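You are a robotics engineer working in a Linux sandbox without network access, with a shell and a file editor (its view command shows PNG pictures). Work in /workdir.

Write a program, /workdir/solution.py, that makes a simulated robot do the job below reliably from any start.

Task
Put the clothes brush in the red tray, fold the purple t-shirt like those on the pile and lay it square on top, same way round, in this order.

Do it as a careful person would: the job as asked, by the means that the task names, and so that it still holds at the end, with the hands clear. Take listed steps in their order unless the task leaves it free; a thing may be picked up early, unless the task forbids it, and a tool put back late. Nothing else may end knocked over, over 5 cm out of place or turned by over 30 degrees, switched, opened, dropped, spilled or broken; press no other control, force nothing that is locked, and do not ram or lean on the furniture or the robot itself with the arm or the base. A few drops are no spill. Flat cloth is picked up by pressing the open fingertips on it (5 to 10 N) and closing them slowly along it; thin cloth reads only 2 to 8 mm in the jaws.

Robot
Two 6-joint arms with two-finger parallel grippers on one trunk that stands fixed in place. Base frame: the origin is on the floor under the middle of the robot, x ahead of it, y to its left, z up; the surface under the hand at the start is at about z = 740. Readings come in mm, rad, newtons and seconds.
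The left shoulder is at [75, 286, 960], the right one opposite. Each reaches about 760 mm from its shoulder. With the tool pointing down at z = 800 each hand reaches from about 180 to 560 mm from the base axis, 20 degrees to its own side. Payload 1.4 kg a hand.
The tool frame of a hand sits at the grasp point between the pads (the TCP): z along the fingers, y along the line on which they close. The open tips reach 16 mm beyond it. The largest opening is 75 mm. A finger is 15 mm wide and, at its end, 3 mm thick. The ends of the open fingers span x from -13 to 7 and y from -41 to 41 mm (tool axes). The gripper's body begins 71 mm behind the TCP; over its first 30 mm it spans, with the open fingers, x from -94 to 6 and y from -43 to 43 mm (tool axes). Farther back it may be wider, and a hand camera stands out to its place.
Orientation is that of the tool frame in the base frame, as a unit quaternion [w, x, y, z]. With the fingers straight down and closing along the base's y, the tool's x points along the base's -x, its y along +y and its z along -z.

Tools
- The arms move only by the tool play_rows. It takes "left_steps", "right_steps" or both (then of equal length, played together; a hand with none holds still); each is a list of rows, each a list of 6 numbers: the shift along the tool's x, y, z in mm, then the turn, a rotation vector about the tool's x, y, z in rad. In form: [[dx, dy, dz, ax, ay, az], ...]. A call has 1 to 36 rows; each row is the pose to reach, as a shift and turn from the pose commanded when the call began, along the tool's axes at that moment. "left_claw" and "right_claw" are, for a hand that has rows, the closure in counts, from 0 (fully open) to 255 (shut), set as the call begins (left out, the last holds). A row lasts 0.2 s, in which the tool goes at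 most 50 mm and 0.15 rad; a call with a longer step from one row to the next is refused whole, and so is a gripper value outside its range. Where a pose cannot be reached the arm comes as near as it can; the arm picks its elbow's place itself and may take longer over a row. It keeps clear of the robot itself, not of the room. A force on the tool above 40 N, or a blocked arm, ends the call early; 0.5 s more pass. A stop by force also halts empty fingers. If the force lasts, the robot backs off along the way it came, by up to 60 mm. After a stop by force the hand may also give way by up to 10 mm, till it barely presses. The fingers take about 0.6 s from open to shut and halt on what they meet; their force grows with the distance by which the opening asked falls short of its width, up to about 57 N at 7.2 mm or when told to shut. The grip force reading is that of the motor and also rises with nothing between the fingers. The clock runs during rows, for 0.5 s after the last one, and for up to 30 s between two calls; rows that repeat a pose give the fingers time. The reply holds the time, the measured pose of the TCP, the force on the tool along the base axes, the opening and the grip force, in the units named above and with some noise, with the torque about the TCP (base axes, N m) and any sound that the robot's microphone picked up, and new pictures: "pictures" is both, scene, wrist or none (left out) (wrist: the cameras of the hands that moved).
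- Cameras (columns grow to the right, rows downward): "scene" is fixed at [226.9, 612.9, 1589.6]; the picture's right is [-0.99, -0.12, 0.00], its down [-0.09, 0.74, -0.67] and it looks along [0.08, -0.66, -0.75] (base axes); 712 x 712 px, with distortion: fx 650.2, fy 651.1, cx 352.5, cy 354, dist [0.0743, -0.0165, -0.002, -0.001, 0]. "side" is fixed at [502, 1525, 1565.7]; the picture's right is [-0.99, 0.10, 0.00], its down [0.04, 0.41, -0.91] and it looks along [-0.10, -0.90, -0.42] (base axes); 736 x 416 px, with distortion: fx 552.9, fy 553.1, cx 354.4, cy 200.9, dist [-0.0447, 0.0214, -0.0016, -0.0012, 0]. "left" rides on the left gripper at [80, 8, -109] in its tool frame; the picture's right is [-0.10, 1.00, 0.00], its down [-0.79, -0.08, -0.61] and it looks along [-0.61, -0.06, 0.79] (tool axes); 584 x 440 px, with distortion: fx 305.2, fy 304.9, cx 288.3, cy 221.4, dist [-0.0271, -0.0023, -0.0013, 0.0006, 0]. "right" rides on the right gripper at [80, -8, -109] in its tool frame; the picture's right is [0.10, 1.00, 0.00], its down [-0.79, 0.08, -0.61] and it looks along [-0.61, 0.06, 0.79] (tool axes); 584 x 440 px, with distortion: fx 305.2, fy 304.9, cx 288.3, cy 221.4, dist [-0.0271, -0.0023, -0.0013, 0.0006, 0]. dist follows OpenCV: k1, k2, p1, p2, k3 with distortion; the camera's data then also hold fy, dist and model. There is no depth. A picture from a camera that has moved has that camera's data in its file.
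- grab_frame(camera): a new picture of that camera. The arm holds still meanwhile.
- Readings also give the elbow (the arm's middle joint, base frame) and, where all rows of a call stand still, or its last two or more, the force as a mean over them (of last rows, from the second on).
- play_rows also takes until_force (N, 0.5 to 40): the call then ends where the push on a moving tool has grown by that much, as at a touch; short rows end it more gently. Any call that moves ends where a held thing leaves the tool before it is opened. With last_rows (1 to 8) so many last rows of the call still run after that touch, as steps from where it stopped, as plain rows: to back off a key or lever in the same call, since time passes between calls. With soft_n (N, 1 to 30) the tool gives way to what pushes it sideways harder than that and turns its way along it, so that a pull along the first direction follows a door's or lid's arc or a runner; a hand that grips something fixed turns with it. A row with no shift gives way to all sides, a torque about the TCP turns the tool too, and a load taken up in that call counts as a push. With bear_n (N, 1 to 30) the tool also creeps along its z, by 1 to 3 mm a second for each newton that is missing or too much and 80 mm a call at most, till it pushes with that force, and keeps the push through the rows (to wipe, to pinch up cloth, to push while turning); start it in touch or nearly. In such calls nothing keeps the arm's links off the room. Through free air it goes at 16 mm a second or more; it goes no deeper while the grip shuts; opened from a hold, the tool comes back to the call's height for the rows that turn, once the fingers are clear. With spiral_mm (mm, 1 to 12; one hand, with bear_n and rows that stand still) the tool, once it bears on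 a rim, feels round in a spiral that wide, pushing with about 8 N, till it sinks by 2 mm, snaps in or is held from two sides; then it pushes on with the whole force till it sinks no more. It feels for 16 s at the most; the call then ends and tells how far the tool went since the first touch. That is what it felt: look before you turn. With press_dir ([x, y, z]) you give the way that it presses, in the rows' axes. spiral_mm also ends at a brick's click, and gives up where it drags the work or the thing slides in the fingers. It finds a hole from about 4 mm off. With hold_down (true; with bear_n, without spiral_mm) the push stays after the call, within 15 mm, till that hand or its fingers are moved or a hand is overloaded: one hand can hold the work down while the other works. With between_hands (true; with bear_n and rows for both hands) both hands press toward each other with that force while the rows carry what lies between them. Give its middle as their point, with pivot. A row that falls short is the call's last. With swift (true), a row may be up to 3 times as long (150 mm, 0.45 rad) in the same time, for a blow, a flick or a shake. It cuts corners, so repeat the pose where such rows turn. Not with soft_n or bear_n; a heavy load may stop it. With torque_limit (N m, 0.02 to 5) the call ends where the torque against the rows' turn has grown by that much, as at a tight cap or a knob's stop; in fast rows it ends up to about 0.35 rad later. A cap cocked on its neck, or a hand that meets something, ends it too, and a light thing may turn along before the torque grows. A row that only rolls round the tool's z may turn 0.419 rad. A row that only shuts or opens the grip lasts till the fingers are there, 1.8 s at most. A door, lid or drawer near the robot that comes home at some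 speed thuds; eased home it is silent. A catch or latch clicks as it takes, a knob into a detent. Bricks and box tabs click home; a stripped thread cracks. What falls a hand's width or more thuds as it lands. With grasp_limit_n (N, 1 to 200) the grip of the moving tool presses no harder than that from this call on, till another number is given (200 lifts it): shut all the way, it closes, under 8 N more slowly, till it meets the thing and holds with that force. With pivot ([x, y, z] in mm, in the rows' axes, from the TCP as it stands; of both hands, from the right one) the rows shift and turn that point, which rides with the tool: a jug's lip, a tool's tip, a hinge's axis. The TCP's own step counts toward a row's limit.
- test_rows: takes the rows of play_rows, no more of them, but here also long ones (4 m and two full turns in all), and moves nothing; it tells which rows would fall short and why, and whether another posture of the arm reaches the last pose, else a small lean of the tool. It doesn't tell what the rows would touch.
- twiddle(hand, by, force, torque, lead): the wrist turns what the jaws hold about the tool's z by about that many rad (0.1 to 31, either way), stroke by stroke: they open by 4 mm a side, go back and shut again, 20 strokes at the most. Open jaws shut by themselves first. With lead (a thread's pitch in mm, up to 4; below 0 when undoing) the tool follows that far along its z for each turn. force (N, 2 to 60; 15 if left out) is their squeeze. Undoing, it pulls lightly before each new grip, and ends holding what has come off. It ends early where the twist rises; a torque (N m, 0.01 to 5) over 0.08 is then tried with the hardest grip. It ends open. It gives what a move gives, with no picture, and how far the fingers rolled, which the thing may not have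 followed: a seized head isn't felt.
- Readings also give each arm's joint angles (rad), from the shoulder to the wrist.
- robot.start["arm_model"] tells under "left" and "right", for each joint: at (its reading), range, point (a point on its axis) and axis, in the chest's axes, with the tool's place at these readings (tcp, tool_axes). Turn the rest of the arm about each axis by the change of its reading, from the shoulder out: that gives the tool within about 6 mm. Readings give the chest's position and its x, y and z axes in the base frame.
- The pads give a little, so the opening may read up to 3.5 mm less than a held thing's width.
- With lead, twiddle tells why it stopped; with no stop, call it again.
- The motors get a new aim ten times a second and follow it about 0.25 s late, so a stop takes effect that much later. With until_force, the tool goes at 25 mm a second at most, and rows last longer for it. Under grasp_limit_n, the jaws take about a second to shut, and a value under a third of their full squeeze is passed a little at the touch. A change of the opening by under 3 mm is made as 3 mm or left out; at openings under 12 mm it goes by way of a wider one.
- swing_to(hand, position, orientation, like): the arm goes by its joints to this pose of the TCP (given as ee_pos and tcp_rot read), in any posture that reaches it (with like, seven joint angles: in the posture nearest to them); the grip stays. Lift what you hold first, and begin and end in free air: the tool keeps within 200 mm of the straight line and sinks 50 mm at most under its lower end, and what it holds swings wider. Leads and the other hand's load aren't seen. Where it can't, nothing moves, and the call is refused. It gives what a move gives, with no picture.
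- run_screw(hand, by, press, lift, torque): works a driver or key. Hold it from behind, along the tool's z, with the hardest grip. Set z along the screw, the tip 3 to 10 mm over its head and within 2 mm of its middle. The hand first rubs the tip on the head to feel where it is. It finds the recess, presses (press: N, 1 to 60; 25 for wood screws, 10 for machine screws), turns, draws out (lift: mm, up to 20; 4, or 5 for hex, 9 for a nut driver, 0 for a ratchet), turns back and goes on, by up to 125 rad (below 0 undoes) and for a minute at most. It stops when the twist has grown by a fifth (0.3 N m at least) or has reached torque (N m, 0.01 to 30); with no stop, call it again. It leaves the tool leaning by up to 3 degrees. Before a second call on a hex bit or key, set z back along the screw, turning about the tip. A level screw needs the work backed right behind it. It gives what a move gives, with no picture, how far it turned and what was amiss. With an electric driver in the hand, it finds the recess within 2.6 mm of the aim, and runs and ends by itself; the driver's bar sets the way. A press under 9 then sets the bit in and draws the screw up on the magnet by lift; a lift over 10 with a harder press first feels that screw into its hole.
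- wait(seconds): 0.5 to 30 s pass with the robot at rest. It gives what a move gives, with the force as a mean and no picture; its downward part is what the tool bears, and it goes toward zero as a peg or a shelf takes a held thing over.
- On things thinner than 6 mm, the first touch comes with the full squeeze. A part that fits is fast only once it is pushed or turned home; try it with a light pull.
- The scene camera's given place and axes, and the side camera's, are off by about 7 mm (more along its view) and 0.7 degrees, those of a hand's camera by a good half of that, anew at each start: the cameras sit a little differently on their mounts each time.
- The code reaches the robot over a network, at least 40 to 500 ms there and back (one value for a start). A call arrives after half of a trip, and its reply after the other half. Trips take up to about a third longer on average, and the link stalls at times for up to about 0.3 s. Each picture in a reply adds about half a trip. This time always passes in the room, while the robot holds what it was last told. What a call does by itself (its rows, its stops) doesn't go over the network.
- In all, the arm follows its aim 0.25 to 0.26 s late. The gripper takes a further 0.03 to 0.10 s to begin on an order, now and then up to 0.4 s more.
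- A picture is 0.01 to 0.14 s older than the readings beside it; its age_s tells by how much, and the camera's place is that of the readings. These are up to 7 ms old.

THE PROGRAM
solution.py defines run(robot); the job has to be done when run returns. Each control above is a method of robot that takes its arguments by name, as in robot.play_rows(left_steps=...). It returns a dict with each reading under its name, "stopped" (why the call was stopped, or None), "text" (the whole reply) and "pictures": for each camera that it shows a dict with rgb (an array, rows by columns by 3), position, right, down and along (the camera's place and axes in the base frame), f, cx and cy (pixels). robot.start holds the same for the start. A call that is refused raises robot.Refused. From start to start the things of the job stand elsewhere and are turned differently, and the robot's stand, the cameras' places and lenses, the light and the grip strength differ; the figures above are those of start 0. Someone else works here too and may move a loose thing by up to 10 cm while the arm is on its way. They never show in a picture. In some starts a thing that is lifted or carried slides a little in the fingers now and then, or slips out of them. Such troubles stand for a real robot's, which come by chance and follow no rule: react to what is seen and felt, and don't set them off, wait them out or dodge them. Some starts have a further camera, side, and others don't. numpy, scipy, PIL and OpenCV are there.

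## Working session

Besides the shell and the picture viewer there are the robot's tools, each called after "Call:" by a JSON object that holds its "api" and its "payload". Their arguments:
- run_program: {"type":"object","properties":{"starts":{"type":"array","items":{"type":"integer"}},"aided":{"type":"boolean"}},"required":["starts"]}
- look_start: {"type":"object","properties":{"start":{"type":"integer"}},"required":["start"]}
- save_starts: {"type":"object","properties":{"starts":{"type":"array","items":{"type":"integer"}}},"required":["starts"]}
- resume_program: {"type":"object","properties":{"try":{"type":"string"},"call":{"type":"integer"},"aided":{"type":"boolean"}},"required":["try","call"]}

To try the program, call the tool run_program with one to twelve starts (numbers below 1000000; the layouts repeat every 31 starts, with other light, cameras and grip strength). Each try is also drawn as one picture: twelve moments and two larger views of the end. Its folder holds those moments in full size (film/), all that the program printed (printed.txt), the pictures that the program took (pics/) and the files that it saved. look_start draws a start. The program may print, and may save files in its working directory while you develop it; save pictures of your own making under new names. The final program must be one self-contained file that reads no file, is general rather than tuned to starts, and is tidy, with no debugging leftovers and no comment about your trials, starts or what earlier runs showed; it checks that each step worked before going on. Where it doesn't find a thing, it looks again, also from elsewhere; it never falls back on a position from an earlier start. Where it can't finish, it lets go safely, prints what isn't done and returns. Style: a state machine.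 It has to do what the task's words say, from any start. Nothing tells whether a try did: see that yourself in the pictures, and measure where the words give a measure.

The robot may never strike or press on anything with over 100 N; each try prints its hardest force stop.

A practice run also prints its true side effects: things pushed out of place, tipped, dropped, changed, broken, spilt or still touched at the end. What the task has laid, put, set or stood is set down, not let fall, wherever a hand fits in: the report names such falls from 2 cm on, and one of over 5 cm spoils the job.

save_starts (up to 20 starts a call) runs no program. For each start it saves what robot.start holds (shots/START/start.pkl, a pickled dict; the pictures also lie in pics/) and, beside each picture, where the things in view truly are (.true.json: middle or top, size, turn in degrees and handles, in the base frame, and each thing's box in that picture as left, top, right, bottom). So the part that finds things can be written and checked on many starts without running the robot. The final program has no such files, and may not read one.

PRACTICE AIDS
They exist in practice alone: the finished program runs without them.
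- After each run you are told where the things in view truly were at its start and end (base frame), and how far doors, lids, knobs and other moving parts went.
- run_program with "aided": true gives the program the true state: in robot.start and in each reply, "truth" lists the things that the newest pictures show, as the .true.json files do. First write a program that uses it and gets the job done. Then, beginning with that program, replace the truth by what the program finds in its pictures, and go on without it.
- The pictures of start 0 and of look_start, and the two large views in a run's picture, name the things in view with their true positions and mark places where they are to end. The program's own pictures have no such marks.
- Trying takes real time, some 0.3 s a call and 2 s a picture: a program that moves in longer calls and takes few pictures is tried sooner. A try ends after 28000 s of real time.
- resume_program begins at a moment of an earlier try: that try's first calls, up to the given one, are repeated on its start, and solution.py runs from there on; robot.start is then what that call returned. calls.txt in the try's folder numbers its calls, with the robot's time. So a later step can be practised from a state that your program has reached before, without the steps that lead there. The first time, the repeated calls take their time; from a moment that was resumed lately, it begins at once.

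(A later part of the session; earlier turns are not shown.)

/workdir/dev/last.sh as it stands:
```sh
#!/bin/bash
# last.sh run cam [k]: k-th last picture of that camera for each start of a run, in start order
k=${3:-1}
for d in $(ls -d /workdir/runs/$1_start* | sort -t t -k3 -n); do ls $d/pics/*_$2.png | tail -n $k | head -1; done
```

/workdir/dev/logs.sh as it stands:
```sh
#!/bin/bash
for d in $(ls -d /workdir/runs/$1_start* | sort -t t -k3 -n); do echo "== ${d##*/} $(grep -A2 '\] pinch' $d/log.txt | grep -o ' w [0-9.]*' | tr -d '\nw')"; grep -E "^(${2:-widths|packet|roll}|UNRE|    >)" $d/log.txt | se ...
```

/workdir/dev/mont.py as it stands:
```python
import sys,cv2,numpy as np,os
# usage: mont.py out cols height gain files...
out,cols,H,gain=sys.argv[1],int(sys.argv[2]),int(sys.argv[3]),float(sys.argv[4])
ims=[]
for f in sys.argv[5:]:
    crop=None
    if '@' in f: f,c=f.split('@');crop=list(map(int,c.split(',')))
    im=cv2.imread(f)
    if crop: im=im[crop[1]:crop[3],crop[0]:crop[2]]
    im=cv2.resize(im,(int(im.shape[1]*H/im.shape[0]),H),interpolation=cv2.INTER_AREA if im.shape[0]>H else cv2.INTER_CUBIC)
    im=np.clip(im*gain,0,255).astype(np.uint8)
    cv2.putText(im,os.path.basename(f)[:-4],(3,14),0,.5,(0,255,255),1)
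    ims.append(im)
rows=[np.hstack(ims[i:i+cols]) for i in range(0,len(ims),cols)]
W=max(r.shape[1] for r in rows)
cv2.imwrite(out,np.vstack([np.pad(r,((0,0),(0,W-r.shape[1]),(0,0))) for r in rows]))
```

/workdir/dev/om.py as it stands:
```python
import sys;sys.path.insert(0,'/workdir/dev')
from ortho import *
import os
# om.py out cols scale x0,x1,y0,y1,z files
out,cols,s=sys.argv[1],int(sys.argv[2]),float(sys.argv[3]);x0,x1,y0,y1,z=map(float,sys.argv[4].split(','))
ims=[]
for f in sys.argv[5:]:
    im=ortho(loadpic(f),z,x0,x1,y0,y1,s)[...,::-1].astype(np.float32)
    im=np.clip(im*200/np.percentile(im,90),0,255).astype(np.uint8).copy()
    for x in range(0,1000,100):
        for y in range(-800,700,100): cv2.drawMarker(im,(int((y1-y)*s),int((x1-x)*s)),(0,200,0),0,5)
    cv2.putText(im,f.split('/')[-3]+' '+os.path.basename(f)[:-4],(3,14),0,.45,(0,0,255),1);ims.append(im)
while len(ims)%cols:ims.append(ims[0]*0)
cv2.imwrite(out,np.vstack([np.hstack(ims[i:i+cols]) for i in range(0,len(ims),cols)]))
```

Call:
{"api": "run_program", "payload": {"starts": [0,31,62,465,124,155,186,217,248,279,310,341], "aided": true}}

```text
start 0: the program ran to its end; ended at 91 s after 35 calls; force stops 0; side effects: none; picture: runs/013_start0/film.png
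truly, at the start (base frame, mm): clothes brush middle [711.0, -438.0, 757.0], turned -27.0 degrees; red tray top [315.0, 295.0, 744.0], turned -90.0 degrees; purple t-shirt middle [444.0, -40.0, 742.0], its own corners (two of the hem, then the upper outer ends) [[184.0, 142.0, 742.0], [184.0, -222.0, 743.0], [571.0, -315.0, 743.0], [571.0, 234.0, 743.0]], the middle of its top edge [668.0, -40.0, 742.0], 100% lying open; folded purple t-shirt middle [428.0, -477.0, 771.0], turned -96.0 degrees; folded purple t-shirt middle [425.0, -478.0, 750.0], turned -99.0 degrees; red tray middle [315.0, 295.0, 754.0], turned -90.0 degrees
truly, at the end (base frame, mm): clothes brush middle [711.0, -438.0, 757.0], turned -27.0 degrees; red tray top [315.0, 295.0, 744.0], turned -90.0 degrees; purple t-shirt middle [493.0, 7.0, 768.0], its own corners (two of the hem, then the upper outer ends) [[493.0, 72.0, 742.0], [452.0, -49.0, 741.0], [485.0, 29.0, 750.0], [462.0, 18.0, 753.0]], the middle of its top edge [537.0, 3.0, 742.0], 16% lying open; folded purple t-shirt middle [428.0, -477.0, 771.0], turned -96.0 degrees; folded purple t-shirt middle [425.0, -478.0, 750.0], turned -99.0 degrees; red tray middle [315.0, 295.0, 754.0], turned -90.0 degrees

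start 31: the program ran to its end; ended at 99 s after 35 calls; force stops 0; side effects: none; picture: runs/013_start31/film.png
truly, at the start (base frame, mm): clothes brush middle [711.0, -438.0, 757.0], turned -27.0 degrees; red tray top [315.0, 295.0, 744.0], turned -90.0 degrees; purple t-shirt middle [444.0, -40.0, 742.0], its own corners (two of the hem, then the upper outer ends) [[184.0, 142.0, 742.0], [184.0, -222.0, 743.0], [571.0, -315.0, 743.0], [571.0, 234.0, 743.0]], the middle of its top edge [668.0, -40.0, 742.0], 100% lying open; folded purple t-shirt middle [428.0, -477.0, 771.0], turned -96.0 degrees; folded purple t-shirt middle [425.0, -478.0, 750.0], turned -99.0 degrees; red tray middle [315.0, 295.0, 754.0], turned -90.0 degrees
truly, at the end (base frame, mm): clothes brush middle [711.0, -438.0, 757.0], turned -27.0 degrees; red tray top [315.0, 295.0, 744.0], turned -90.0 degrees; purple t-shirt middle [509.0, 5.0, 766.0], its own corners (two of the hem, then the upper outer ends) [[435.0, 100.0, 742.0], [484.0, -33.0, 742.0], [492.0, 50.0, 745.0], [481.0, 26.0, 743.0]], the middle of its top edge [557.0, 36.0, 741.0], 18% lying open; folded purple t-shirt middle [428.0, -477.0, 771.0], turned -96.0 degrees; folded purple t-shirt middle [425.0, -478.0, 750.0], turned -99.0 degrees; red tray middle [315.0, 295.0, 754.0], turned -90.0 degrees

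start 62: the program ran to its end; ended at 98 s after 35 calls; force stops 0; side effects: none; picture: runs/013_start62/film.png
truly, at the start (base frame, mm): clothes brush middle [711.0, -438.0, 757.0], turned -27.0 degrees; red tray top [315.0, 295.0, 744.0], turned -90.0 degrees; purple t-shirt middle [444.0, -40.0, 742.0], its own corners (two of the hem, then the upper outer ends) [[184.0, 142.0, 742.0], [184.0, -222.0, 743.0], [571.0, -315.0, 743.0], [571.0, 234.0, 743.0]], the middle of its top edge [668.0, -40.0, 742.0], 100% lying open; folded purple t-shirt middle [428.0, -477.0, 771.0], turned -96.0 degrees; folded purple t-shirt middle [425.0, -478.0, 750.0], turned -99.0 degrees; red tray middle [315.0, 295.0, 754.0], turned -90.0 degrees
truly, at the end (base frame, mm): clothes brush middle [711.0, -438.0, 757.0], turned -27.0 degrees; red tray top [315.0, 295.0, 744.0], turned -90.0 degrees; purple t-shirt middle [430.0, -351.0, 774.0], its own corners (two of the hem, then the upper outer ends) [[410.0, -313.0, 742.0], [414.0, -574.0, 798.0], [435.0, -329.0, 741.0], [434.0, -309.0, 741.0]], the middle of its top edge [530.0, -266.0, 742.0], 29% lying open; folded purple t-shirt middle [428.0, -482.0, 771.0], turned -94.0 degrees; folded purple t-shirt middle [425.0, -480.0, 750.0], turned -98.0 degrees; red tray middle [315.0, 295.0, 754.0], turned -90.0 degrees

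start 465: the program ran to its end; ended at 87 s after 35 calls; force stops 0; side effects: none; picture: runs/013_start465/film.png
truly, at the start (base frame, mm): clothes brush middle [711.0, -438.0, 757.0], turned -27.0 degrees; red tray top [315.0, 295.0, 744.0], turned -90.0 degrees; purple t-shirt middle [444.0, -40.0, 742.0], its own corners (two of the hem, then the upper outer ends) [[184.0, 142.0, 742.0], [184.0, -222.0, 743.0], [571.0, -315.0, 743.0], [571.0, 234.0, 743.0]], the middle of its top edge [668.0, -40.0, 742.0], 100% lying open; folded purple t-shirt middle [428.0, -477.0, 771.0], turned -96.0 degrees; folded purple t-shirt middle [425.0, -478.0, 750.0], turned -99.0 degrees; red tray middle [315.0, 295.0, 754.0], turned -90.0 degrees
truly, at the end (base frame, mm): clothes brush middle [711.0, -438.0, 757.0], turned -27.0 degrees; red tray top [315.0, 295.0, 744.0], turned -90.0 degrees; purple t-shirt middle [435.0, -474.0, 801.0], its own corners (two of the hem, then the upper outer ends) [[451.0, -366.0, 742.0], [405.0, -561.0, 783.0], [466.0, -499.0, 783.0], [470.0, -415.0, 787.0]], the middle of its top edge [497.0, -510.0, 783.0], 22% lying open; folded purple t-shirt middle [426.0, -494.0, 771.0], turned -97.0 degrees; folded purple t-shirt middle [424.0, -491.0, 750.0], turned -100.0 degrees; red tray middle [315.0, 295.0, 754.0], turned -90.0 degrees

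start 124: the program ran to its end; ended at 116 s after 44 calls; force stops 0; side effects: none; picture: runs/013_start124/film.png
truly, at the start (base frame, mm): clothes brush middle [711.0, -438.0, 757.0], turned -27.0 degrees; red tray top [315.0, 295.0, 744.0], turned -90.0 degrees; purple t-shirt middle [444.0, -40.0, 742.0], its own corners (two of the hem, then the upper outer ends) [[184.0, 142.0, 742.0], [184.0, -222.0, 743.0], [571.0, -315.0, 743.0], [571.0, 234.0, 743.0]], the middle of its top edge [668.0, -40.0, 742.0], 100% lying open; red tray middle [315.0, 295.0, 754.0], turned -90.0 degrees; folded purple t-shirt middle [428.0, -477.0, 771.0], turned -96.0 degrees; folded purple t-shirt middle [425.0, -478.0, 750.0], turned -99.0 degrees
truly, at the end (base frame, mm): clothes brush middle [711.0, -438.0, 757.0], turned -27.0 degrees; red tray top [315.0, 295.0, 744.0], turned -90.0 degrees; purple t-shirt middle [412.0, -429.0, 783.0], its own corners (two of the hem, then the upper outer ends) [[412.0, -246.0, 748.0], [383.0, -388.0, 753.0], [451.0, -423.0, 796.0], [509.0, -358.0, 741.0]], the middle of its top edge [540.0, -454.0, 784.0], 31% lying open; folded purple t-shirt middle [424.0, -506.0, 771.0], turned -96.0 degrees; folded purple t-shirt middle [423.0, -500.0, 750.0], turned -97.0 degrees; red tray middle [315.0, 295.0, 754.0], turned -90.0 degrees

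start 155: the program ran to its end; ended at 111 s after 44 calls; force stops 0; side effects: none; picture: runs/013_start155/film.png
truly, at the start (base frame, mm): clothes brush middle [711.0, -438.0, 757.0], turned -27.0 degrees; red tray top [315.0, 295.0, 744.0], turned -90.0 degrees; purple t-shirt middle [444.0, -40.0, 742.0], its own corners (two of the hem, then the upper outer ends) [[184.0, 142.0, 742.0], [184.0, -222.0, 743.0], [571.0, -315.0, 743.0], [571.0, 234.0, 743.0]], the middle of its top edge [668.0, -40.0, 742.0], 100% lying open; folded purple t-shirt middle [428.0, -477.0, 771.0], turned -96.0 degrees; folded purple t-shirt middle [425.0, -478.0, 750.0], turned -99.0 degrees; red tray middle [315.0, 295.0, 754.0], turned -90.0 degrees
truly, at the end (base frame, mm): clothes brush middle [711.0, -438.0, 757.0], turned -27.0 degrees; red tray top [315.0, 295.0, 744.0], turned -90.0 degrees; purple t-shirt middle [397.0, -427.0, 782.0], its own corners (two of the hem, then the upper outer ends) [[360.0, -284.0, 752.0], [395.0, -380.0, 757.0], [449.0, -422.0, 786.0], [428.0, -384.0, 741.0]], the middle of its top edge [548.0, -493.0, 783.0], 31% lying open; folded purple t-shirt middle [427.0, -505.0, 771.0], turned -91.0 degrees; folded purple t-shirt middle [424.0, -497.0, 750.0], turned -94.0 degrees; red tray middle [315.0, 295.0, 754.0], turned -90.0 degrees

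start 186: the program ran to its end; ended at 107 s after 44 calls; force stops 0; side effects: none; picture: runs/013_start186/film.png
truly, at the start (base frame, mm): clothes brush middle [711.0, -438.0, 757.0], turned -27.0 degrees; red tray top [315.0, 295.0, 744.0], turned -90.0 degrees; purple t-shirt middle [444.0, -40.0, 742.0], its own corners (two of the hem, then the upper outer ends) [[184.0, 142.0, 742.0], [184.0, -222.0, 743.0], [571.0, -315.0, 743.0], [571.0, 234.0, 743.0]], the middle of its top edge [668.0, -40.0, 742.0], 100% lying open; folded purple t-shirt middle [428.0, -477.0, 771.0], turned -96.0 degrees; folded purple t-shirt middle [425.0, -478.0, 750.0], turned -99.0 degrees; red tray middle [315.0, 295.0, 754.0], turned -90.0 degrees
truly, at the end (base frame, mm): clothes brush middle [711.0, -438.0, 757.0], turned -27.0 degrees; red tray top [315.0, 295.0, 744.0], turned -90.0 degrees; purple t-shirt middle [392.0, -424.0, 779.0], its own corners (two of the hem, then the upper outer ends) [[351.0, -238.0, 742.0], [282.0, -296.0, 741.0], [439.0, -422.0, 782.0], [447.0, -377.0, 741.0]], the middle of its top edge [531.0, -487.0, 783.0], 40% lying open; folded purple t-shirt middle [427.0, -486.0, 771.0], turned -96.0 degrees; folded purple t-shirt middle [425.0, -484.0, 750.0], turned -98.0 degrees; red tray middle [315.0, 295.0, 754.0], turned -90.0 degrees

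start 217: the program ran to its end; ended at 109 s after 44 calls; force stops 0; side effects: none; picture: runs/013_start217/film.png
truly, at the start (base frame, mm): clothes brush middle [711.0, -438.0, 757.0], turned -27.0 degrees; red tray top [315.0, 295.0, 744.0], turned -90.0 degrees; purple t-shirt middle [444.0, -40.0, 742.0], its own corners (two of the hem, then the upper outer ends) [[184.0, 142.0, 742.0], [184.0, -222.0, 743.0], [571.0, -315.0, 743.0], [571.0, 234.0, 743.0]], the middle of its top edge [668.0, -40.0, 742.0], 100% lying open; folded purple t-shirt middle [428.0, -477.0, 771.0], turned -96.0 degrees; folded purple t-shirt middle [425.0, -478.0, 750.0], turned -99.0 degrees; red tray middle [315.0, 295.0, 754.0], turned -90.0 degrees
truly, at the end (base frame, mm): clothes brush middle [711.0, -438.0, 757.0], turned -27.0 degrees; red tray top [315.0, 295.0, 744.0], turned -90.0 degrees; purple t-shirt middle [398.0, -423.0, 780.0], its own corners (two of the hem, then the upper outer ends) [[366.0, -213.0, 742.0], [373.0, -366.0, 752.0], [445.0, -431.0, 786.0], [426.0, -382.0, 741.0]], the middle of its top edge [540.0, -489.0, 783.0], 34% lying open; folded purple t-shirt middle [426.0, -493.0, 771.0], turned -96.0 degrees; folded purple t-shirt middle [424.0, -491.0, 750.0], turned -98.0 degrees; red tray middle [315.0, 295.0, 754.0], turned -90.0 degrees

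start 248: the program ran to its end; ended at 109 s after 44 calls; force stops 0; side effects: none; picture: runs/013_start248/film.png
truly, at the start (base frame, mm): clothes brush middle [711.0, -438.0, 757.0], turned -27.0 degrees; red tray top [315.0, 295.0, 744.0], turned -90.0 degrees; purple t-shirt middle [444.0, -40.0, 742.0], its own corners (two of the hem, then the upper outer ends) [[184.0, 142.0, 742.0], [184.0, -222.0, 743.0], [571.0, -315.0, 743.0], [571.0, 234.0, 743.0]], the middle of its top edge [668.0, -40.0, 742.0], 100% lying open; folded purple t-shirt middle [428.0, -477.0, 771.0], turned -96.0 degrees; folded purple t-shirt middle [425.0, -478.0, 750.0], turned -99.0 degrees; red tray middle [315.0, 295.0, 754.0], turned -90.0 degrees
truly, at the end (base frame, mm): clothes brush middle [711.0, -438.0, 757.0], turned -27.0 degrees; red tray top [315.0, 295.0, 744.0], turned -90.0 degrees; purple t-shirt middle [409.0, -479.0, 787.0], its own corners (two of the hem, then the upper outer ends) [[483.0, -347.0, 752.0], [393.0, -550.0, 797.0], [482.0, -442.0, 789.0], [484.0, -439.0, 762.0]], the middle of its top edge [522.0, -499.0, 784.0], 27% lying open; folded purple t-shirt middle [424.0, -560.0, 771.0], turned -89.0 degrees; folded purple t-shirt middle [421.0, -531.0, 750.0], turned -94.0 degrees; red tray middle [315.0, 295.0, 754.0], turned -90.0 degrees

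start 279: the program ran to its end; ended at 108 s after 44 calls; force stops 0; side effects: none; picture: runs/013_start279/film.png
truly, at the start (base frame, mm): clothes brush middle [711.0, -438.0, 757.0], turned -27.0 degrees; red tray top [315.0, 295.0, 744.0], turned -90.0 degrees; purple t-shirt middle [444.0, -40.0, 742.0], its own corners (two of the hem, then the upper outer ends) [[184.0, 142.0, 742.0], [184.0, -222.0, 743.0], [571.0, -315.0, 743.0], [571.0, 234.0, 743.0]], the middle of its top edge [668.0, -40.0, 742.0], 100% lying open; folded purple t-shirt middle [428.0, -477.0, 771.0], turned -96.0 degrees; folded purple t-shirt middle [425.0, -478.0, 750.0], turned -99.0 degrees; red tray middle [315.0, 295.0, 754.0], turned -90.0 degrees
truly, at the end (base frame, mm): clothes brush middle [711.0, -438.0, 757.0], turned -27.0 degrees; red tray top [315.0, 295.0, 744.0], turned -90.0 degrees; purple t-shirt middle [401.0, -477.0, 788.0], its own corners (two of the hem, then the upper outer ends) [[436.0, -382.0, 771.0], [425.0, -594.0, 795.0], [449.0, -436.0, 782.0], [463.0, -399.0, 741.0]], the middle of its top edge [547.0, -482.0, 783.0], 31% lying open; folded purple t-shirt middle [427.0, -526.0, 771.0], turned -86.0 degrees; folded purple t-shirt middle [421.0, -506.0, 750.0], turned -93.0 degrees; red tray middle [315.0, 295.0, 754.0], turned -90.0 degrees

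start 310: the program ran to its end; ended at 132 s after 53 calls; force stops 0; side effects: none; picture: runs/013_start310/film.png
truly, at the start (base frame, mm): clothes brush middle [711.0, -438.0, 757.0], turned -27.0 degrees; red tray top [315.0, 295.0, 744.0], turned -90.0 degrees; purple t-shirt middle [444.0, -40.0, 742.0], its own corners (two of the hem, then the upper outer ends) [[184.0, 142.0, 742.0], [184.0, -222.0, 743.0], [571.0, -315.0, 743.0], [571.0, 234.0, 743.0]], the middle of its top edge [668.0, -40.0, 742.0], 100% lying open; folded purple t-shirt middle [428.0, -477.0, 771.0], turned -96.0 degrees; folded purple t-shirt middle [425.0, -478.0, 750.0], turned -99.0 degrees; red tray middle [315.0, 295.0, 754.0], turned -90.0 degrees
truly, at the end (base frame, mm): clothes brush middle [711.0, -438.0, 757.0], turned -27.0 degrees; red tray top [315.0, 295.0, 744.0], turned -90.0 degrees; purple t-shirt middle [422.0, -433.0, 783.0], its own corners (two of the hem, then the upper outer ends) [[375.0, -320.0, 742.0], [294.0, -344.0, 750.0], [478.0, -410.0, 783.0], [531.0, -358.0, 741.0]], the middle of its top edge [568.0, -459.0, 760.0], 34% lying open; folded purple t-shirt middle [427.0, -486.0, 771.0], turned -96.0 degrees; folded purple t-shirt middle [424.0, -487.0, 750.0], turned -99.0 degrees; red tray middle [315.0, 295.0, 754.0], turned -90.0 degrees

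start 341: the program ran to its end; ended at 135 s after 53 calls; force stops 0; side effects: none; picture: runs/013_start341/film.png
truly, at the start (base frame, mm): clothes brush middle [711.0, -438.0, 757.0], turned -27.0 degrees; red tray top [315.0, 295.0, 744.0], turned -90.0 degrees; purple t-shirt middle [444.0, -40.0, 742.0], its own corners (two of the hem, then the upper outer ends) [[184.0, 142.0, 742.0], [184.0, -222.0, 743.0], [571.0, -315.0, 743.0], [571.0, 234.0, 743.0]], the middle of its top edge [668.0, -40.0, 742.0], 100% lying open; folded purple t-shirt middle [428.0, -477.0, 771.0], turned -96.0 degrees; folded purple t-shirt middle [425.0, -478.0, 750.0], turned -99.0 degrees; red tray middle [315.0, 295.0, 754.0], turned -90.0 degrees
truly, at the end (base frame, mm): clothes brush middle [711.0, -438.0, 757.0], turned -27.0 degrees; red tray top [315.0, 295.0, 744.0], turned -90.0 degrees; purple t-shirt middle [406.0, -447.0, 784.0], its own corners (two of the hem, then the upper outer ends) [[335.0, -303.0, 742.0], [309.0, -381.0, 748.0], [462.0, -420.0, 793.0], [513.0, -361.0, 741.0]], the middle of its top edge [532.0, -417.0, 783.0], 36% lying open; folded purple t-shirt middle [426.0, -494.0, 771.0], turned -94.0 degrees; folded purple t-shirt middle [424.0, -490.0, 750.0], turned -97.0 degrees; red tray middle [315.0, 295.0, 754.0], turned -90.0 degrees
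```

```bash
cd /workdir; dev/logs.sh 013; python dev/om.py view/a.png 12 0.42 150,750,-150,135,744 $(for d in $(ls -d runs/013_start* | sort -t t -k3 -n); do ls $d/pics/*_scene.png | sed -n 4p; done) $(dev/last.sh 013 scene 2); python dev/mont.py view/b.png 4 270 1.3 $(dev/last.sh 013 right)
```

```text
== 013_start0   3.4  3.1  2.9  3.4  6.2  7.4  9.6
    > right hand : row 3 (row 3: the arm would meet the robot's body; short by 4.0 mm and 0.0 rad)
    > left hand : row 3 (row 3: the arm would meet the robot's body; short by 11.0 mm and 0.0 rad)
widths [(205.0), (204.0), (201.0), (200.0), (207.0)]
    > left hand : row 10 (row 10: joint 4 at its end (1 is at the shoulder); short by 19.0 mm and 0.0 rad)
    > right hand : row 10 (row 10: joint 4 at its end (1 is at the shoulder); short by 28.0 mm and 0.0 rad)
    > left hand : row 2 (row 2: joint 4 at its end (1 is at the shoulder); short by 9.0 mm and 0.0 rad)
    > left hand : row 1 (row 1: joint 4 at its end (1 is at the shoulder); short by 29.0 mm and 0.0 rad)
    > right hand : row 1 (row 1: joint 4 at its end (1 is at the shoulder); short by 34.0 mm and 0.0 rad)
== 013_start31   3.4  3.4  3.1  3.4  7.0  6.2  3.9
    > right hand : row 3 (row 3: the arm would meet the robot's body; short by 4.0 mm and 0.0 rad)
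    > left hand : row 3 (row 3: the arm would meet the robot's body; short by 12.0 mm and 0.0 rad)
widths [(206.0), (199.0), (195.0), (199.0), (201.0)]
    > left hand : row 10 (row 10: joint 4 at its end (1 is at the shoulder); short by 19.0 mm and 0.0 rad)
    > right hand : row 10 (row 10: joint 4 at its end (1 is at the shoulder); short by 29.0 mm and 0.0 rad)
    > left hand : row 1 (row 1: joint 4 at its end (1 is at the shoulder); short by 5.0 mm and 0.0 rad)
    > left hand : row 1 (row 1: joint 4 at its end (1 is at the shoulder); short by 28.0 mm and 0.0 rad)
    > right hand : row 1 (row 1: joint 4 at its end (1 is at the shoulder); short by 34.0 mm and 0.0 rad)
== 013_start62   3.3  3.2  2.8  3.2  6.5  5.8  2.8
    > right hand : row 3 (row 3: the arm would meet the robot's body; short by 5.0 mm and 0.0 rad)
    > left hand : row 3 (row 3: the arm would meet the robot's body; short by 9.0 mm and 0.0 rad)
widths [(211.0), (208.0), (202.0), (205.0), (218.0)]
    > left hand : row 10 (row 10: joint 4 at its end (1 is at the shoulder); short by 18.0 mm and 0.0 rad)
    > right hand : row 10 (row 10: joint 4 at its end (1 is at the shoulder); short by 20.0 mm and 0.0 rad)
    > left hand : row 1 (row 1: joint 4 at its end (1 is at the shoulder); short by 8.0 mm and 0.0 rad)
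    > left hand : row 1 (row 1: joint 4 at its end (1 is at the shoulder); short by 29.0 mm and 0.0 rad)
    > right hand : row 1 (row 1: joint 4 at its end (1 is at the shoulder); short by 33.0 mm and 0.0 rad)
== 013_start124   3.4  3.8  3.0  3.4  3.4  4.2  7.2  9.1  5.3
    > right hand : row 3 (row 3: the arm would meet the robot's body; short by 4.0 mm and 0.0 rad)
    > left hand : row 3 (row 3: the arm would meet the robot's body; short by 10.0 mm and 0.0 rad)
widths [(201.0), (197.0), (192.0), (182.0), (189.0)]
roll 417.0 430.0 222
packet 194.0 490.0 -94.0 103.0
== 013_start155   3.0  3.3  3.0  3.0  3.6  5.6  6.3  8.2  5.9
    > right hand : row 3 (row 3: the arm would meet the robot's body; short by 4.0 mm and 0.0 rad)
    > left hand : row 3 (row 3: the arm would meet the robot's body; short by 7.0 mm and 0.0 rad)
widths [(197.0), (194.0), (193.0), (188.0), (185.5)]
roll 393.0 446.0 222
packet 190.0 463.0 -101.5 95.0
== 013_start186   3.1  3.7  2.8  3.4  6.5  6.8  16.7  15.8  4.0
    > right hand : row 3 (row 3: the arm would meet the robot's body; short by 4.0 mm and 0.0 rad)
    > left hand : row 3 (row 3: the arm would meet the robot's body; short by 9.0 mm and 0.0 rad)
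widths [(201.0), (187.0), (188.0), (198.0), (212.5)]
roll 409.0 411.0 222
packet 169.0 444.0 -120.5 94.5
== 013_start217   3.1  3.5  2.7  3.1  6.6  6.2  10.5  14.8  5.9
    > right hand : row 3 (row 3: the arm would meet the robot's body; short by 4.0 mm and 0.0 rad)
    > left hand : row 3 (row 3: the arm would meet the robot's body; short by 10.0 mm and 0.0 rad)
widths [(202.0), (199.0), (197.0), (195.0), (196.0)]
roll 402.0 436.5 222
packet 162.0 444.0 -101.0 98.0
== 013_start248   3.2  3.4  3.2  3.2  2.3  3.8  3.1  4.5  7.0
    > right hand : row 3 (row 3: the arm would meet the robot's body; short by 4.0 mm and 0.0 rad)
    > left hand : row 3 (row 3: the arm would meet the robot's body; short by 10.0 mm and 0.0 rad)
widths [(211.0), (203.0), (200.0), (193.0), (210.0)]
roll 419.0 422.5 222
packet 194.0 475.0 -122.0 112.5
== 013_start279   3.0  3.3  3.0  4.1  3.3  4.4  4.8  7.8  7.4
    > right hand : row 3 (row 3: the arm would meet the robot's body; short by 4.0 mm and 0.0 rad)
    > left hand : row 3 (row 3: the arm would meet the robot's body; short by 9.0 mm and 0.0 rad)
widths [(201.0), (197.0), (191.0), (199.0), (210.0)]
roll 346.0 427.0 222
packet 160.0 451.0 -123.5 111.5
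== 013_start310   3.1  3.4  2.7  3.1  5.4  3.7  0.3  0.0  10.5  8.8  5.1
    > right hand : row 3 (row 3: the arm would meet the robot's body; short by 3.0 mm and 0.0 rad)
    > left hand : row 3 (row 3: the arm would meet the robot's body; short by 10.0 mm and 0.0 rad)
widths [(207.0), (205.0), (199.0), (200.0), (206.0)]
roll 335.0 423.5 269.5
roll 410.0 423.5 222
packet 179.5 556.0 -92.0 104.0
== 013_start341   3.4  3.4  2.9  3.2  5.9  6.4  0.0  0.0  9.4  7.4  4.3
    > right hand : row 3 (row 3: the arm would meet the robot's body; short by 6.0 mm and 0.0 rad)
    > left hand : row 3 (row 3: the arm would meet the robot's body; short by 10.0 mm and 0.0 rad)
widths [(207.0), (205.0), (198.0), (198.0), (200.0)]
roll 328.0 418.0 264.0
roll 403.0 418.0 222
packet 197.0 487.0 -86.0 128.0
== 013_start465   3.1  3.1  2.8  3.5  3.1  4.9  4.5
    > left hand : row 3 (row 3: the arm would meet the robot's body; short by 4.0 mm and 0.0 rad)
widths [(223.0), (223.0), (218.0), (214.0), (217.0)]
    > left hand : row 10 (row 10: joint 4 at its end (1 is at the shoulder); short by 13.0 mm and 0.0 rad)
    > right hand : row 10 (row 10: joint 4 at its end (1 is at the shoulder); short by 21.0 mm and 0.0 rad)
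    > left hand : row 2 (row 2: joint 4 at its end (1 is at the shoulder); short by 10.0 mm and 0.0 rad)
    > right hand : row 2 (row 2: joint 4 at its end (1 is at the shoulder); short by 10.0 mm and 0.0 rad)
    > left hand : row 1 (row 1: joint 4 at its end (1 is at the shoulder); short by 28.0 mm and 0.0 rad)
    > right hand : row 1 (row 1: joint 4 at its end (1 is at the shoulder); short by 30.0 mm and 0.0 rad)
```

View /workdir/view/a.png

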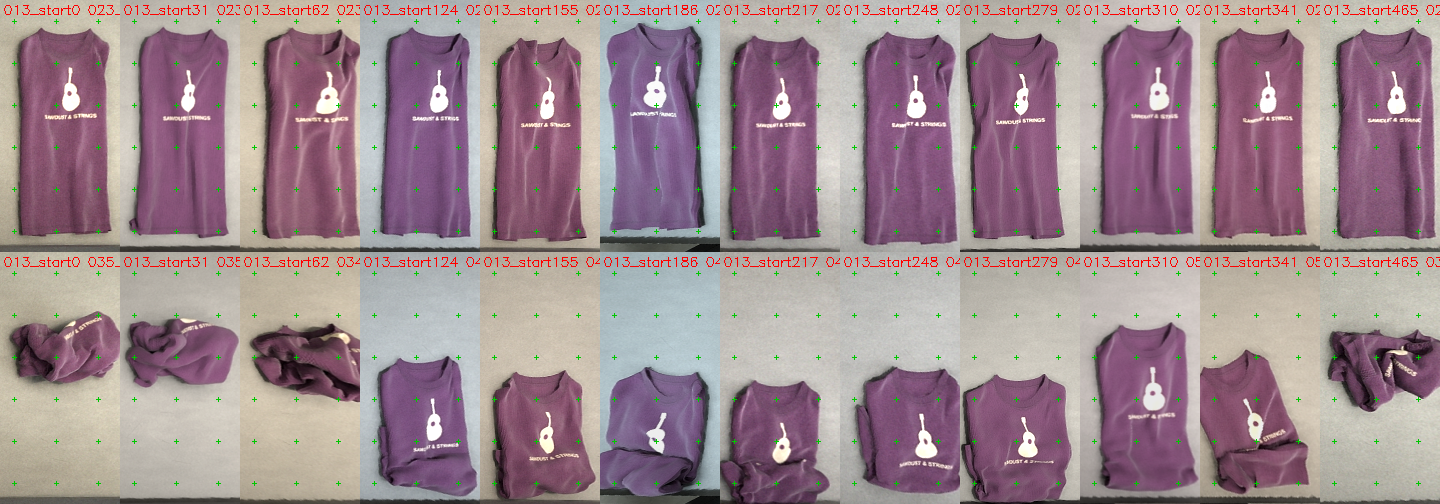

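```bash
cd /workdir; ls runs/013_start248/film runs/013_start248/pics/*.png | xargs -n1 basename | tr '\n' ' '; tail -22 runs/013_start248/log.txt | cut -c1-160; tail -12 runs/013_start248/calls.txt | cut -c1-150
```

```text
000_left.png 000_right.png 000_scene.png 000_side.png 001_scene.png 012_scene.png 023_scene.png 027_left.png 027_right.png 028_left.png 028_right.png 028_scene.png 029_side.png 034_scene.png 038_left.png 038_right.png 039_left.png 039_right.png 039_scene.png 040_side.png 045_scene.png 046_side.png 050_right.png 055_right.png 055_scene.png 056_side.png film: 00_0s.png 01_9s.png 02_22s.png 03_31s.png 04_43s.png 05_52s.png 06_59s.png 07_69s.png 08_81s.png 09_90s.png 10_104s.png 11_109s.png     right pos [ 321.9 -219.5  866.5] err [ -8.1   0.5 -13.5] rot [-1.1  3.1  0.3] F [-1.4 -0.8 -1.2] w 46.1 0.0
[33] park t=89.9 real=8.7 stop=None
    left pos [110.  569.1 920.2] err [ 0.  -0.9 -9.8] rot [ 0.5  0.2 -0.6] F [0.4 3.4 0.1] w 45.5 0.1
    right pos [ 107.4 -567.8  936.9] err [-2.6  2.2  6.9] rot [-1.4  3.   0.4] F [ 0.8  0.6 -1.2] w 46.1 0.1
{'own_corners': [[395.0, 110.0, 753.0], [310.0, -65.0, 761.0], [392.0, 1.0, 745.0], [396.0, -52.0, 741.0]], 'neck': [477.0, -33.0, 742.0], 'top_z': 784.0}
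packet 194.0 475.0 -122.0 112.5
[34] hover t=93.9 real=12.6 stop=None
    right pos [ 326.  -110.8  766.7] err [-8.5 -1.8 -6.3] rot [-1.3  2.7 -0.1] F [ 0.6 -1.3  8.4] w 65.9 0.1
[35] press t=95.1 real=24.2 stop=None
    right pos [ 325.7 -110.6  764.3] err [-8.8 -1.6 24.3] rot [-0.2  3.3 -0.3] F [-0.7 -5.1 22.3] w 65.5 0.1
   moments {'right': array([-0.4 ,  0.04,  0.03])}
[36] pinch t=98.4 real=86.0 stop=None
    right pos [327.4 -90.  763.3] err [-7.1 19.  23.3] rot [ 5.   3.4 -0.6] F [-0.3  0.  21. ] w 7.0 35.2
[37] slide t=104.2 real=130.6 stop=None
    right pos [ 408.5 -578.3  812.7] err [-8.1  7.4  6.7] rot [-0.7  2.7  0. ] F [-3.9  5.4  4.7] w 6.7 32.7
[38]  t=106.3 real=39.1 stop=None
    right pos [ 409.8 -575.2  817.4] err [-6.8 10.5 11.4] rot [-0.3  2.5  0.1] F [0.1 0.  1.1] w 57.8 0.0
[39]  t=107.3 real=12.8 stop=None
    right pos [ 409.6 -583.5  862.9] err [ -7.    2.2 -13.1] rot [-0.7  3.5  0.1] F [-7.2  4.8 -2.5] w 57.8 0.1
[40]  t=108.9 real=5.8 stop=None
    right pos [ 449.  -480.2 1007.6] err [  1.1  -1.1 -12.4] rot [-1.8  3.5 -0.3] F [ 0.7 -1.  -0.6] w 57.8 0.1
{'own_corners': [[483.0, -347.0, 752.0], [393.0, -550.0, 797.0], [482.0, -442.0, 789.0], [484.0, -439.0, 762.0]], 'neck': [522.0, -499.0, 784.0], 'top_z': 828.0
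33 84.1 s play_rows
34 86.0 s play_rows
35 89.9 s play_rows
36 90.0 s grab_frame
37 93.9 s play_rows
38 95.1 s play_rows
39 98.4 s play_rows
40 104.2 s play_rows
41 106.3 s play_rows
42 107.3 s play_rows
43 108.9 s play_rows
44 109.0 s grab_frame
```

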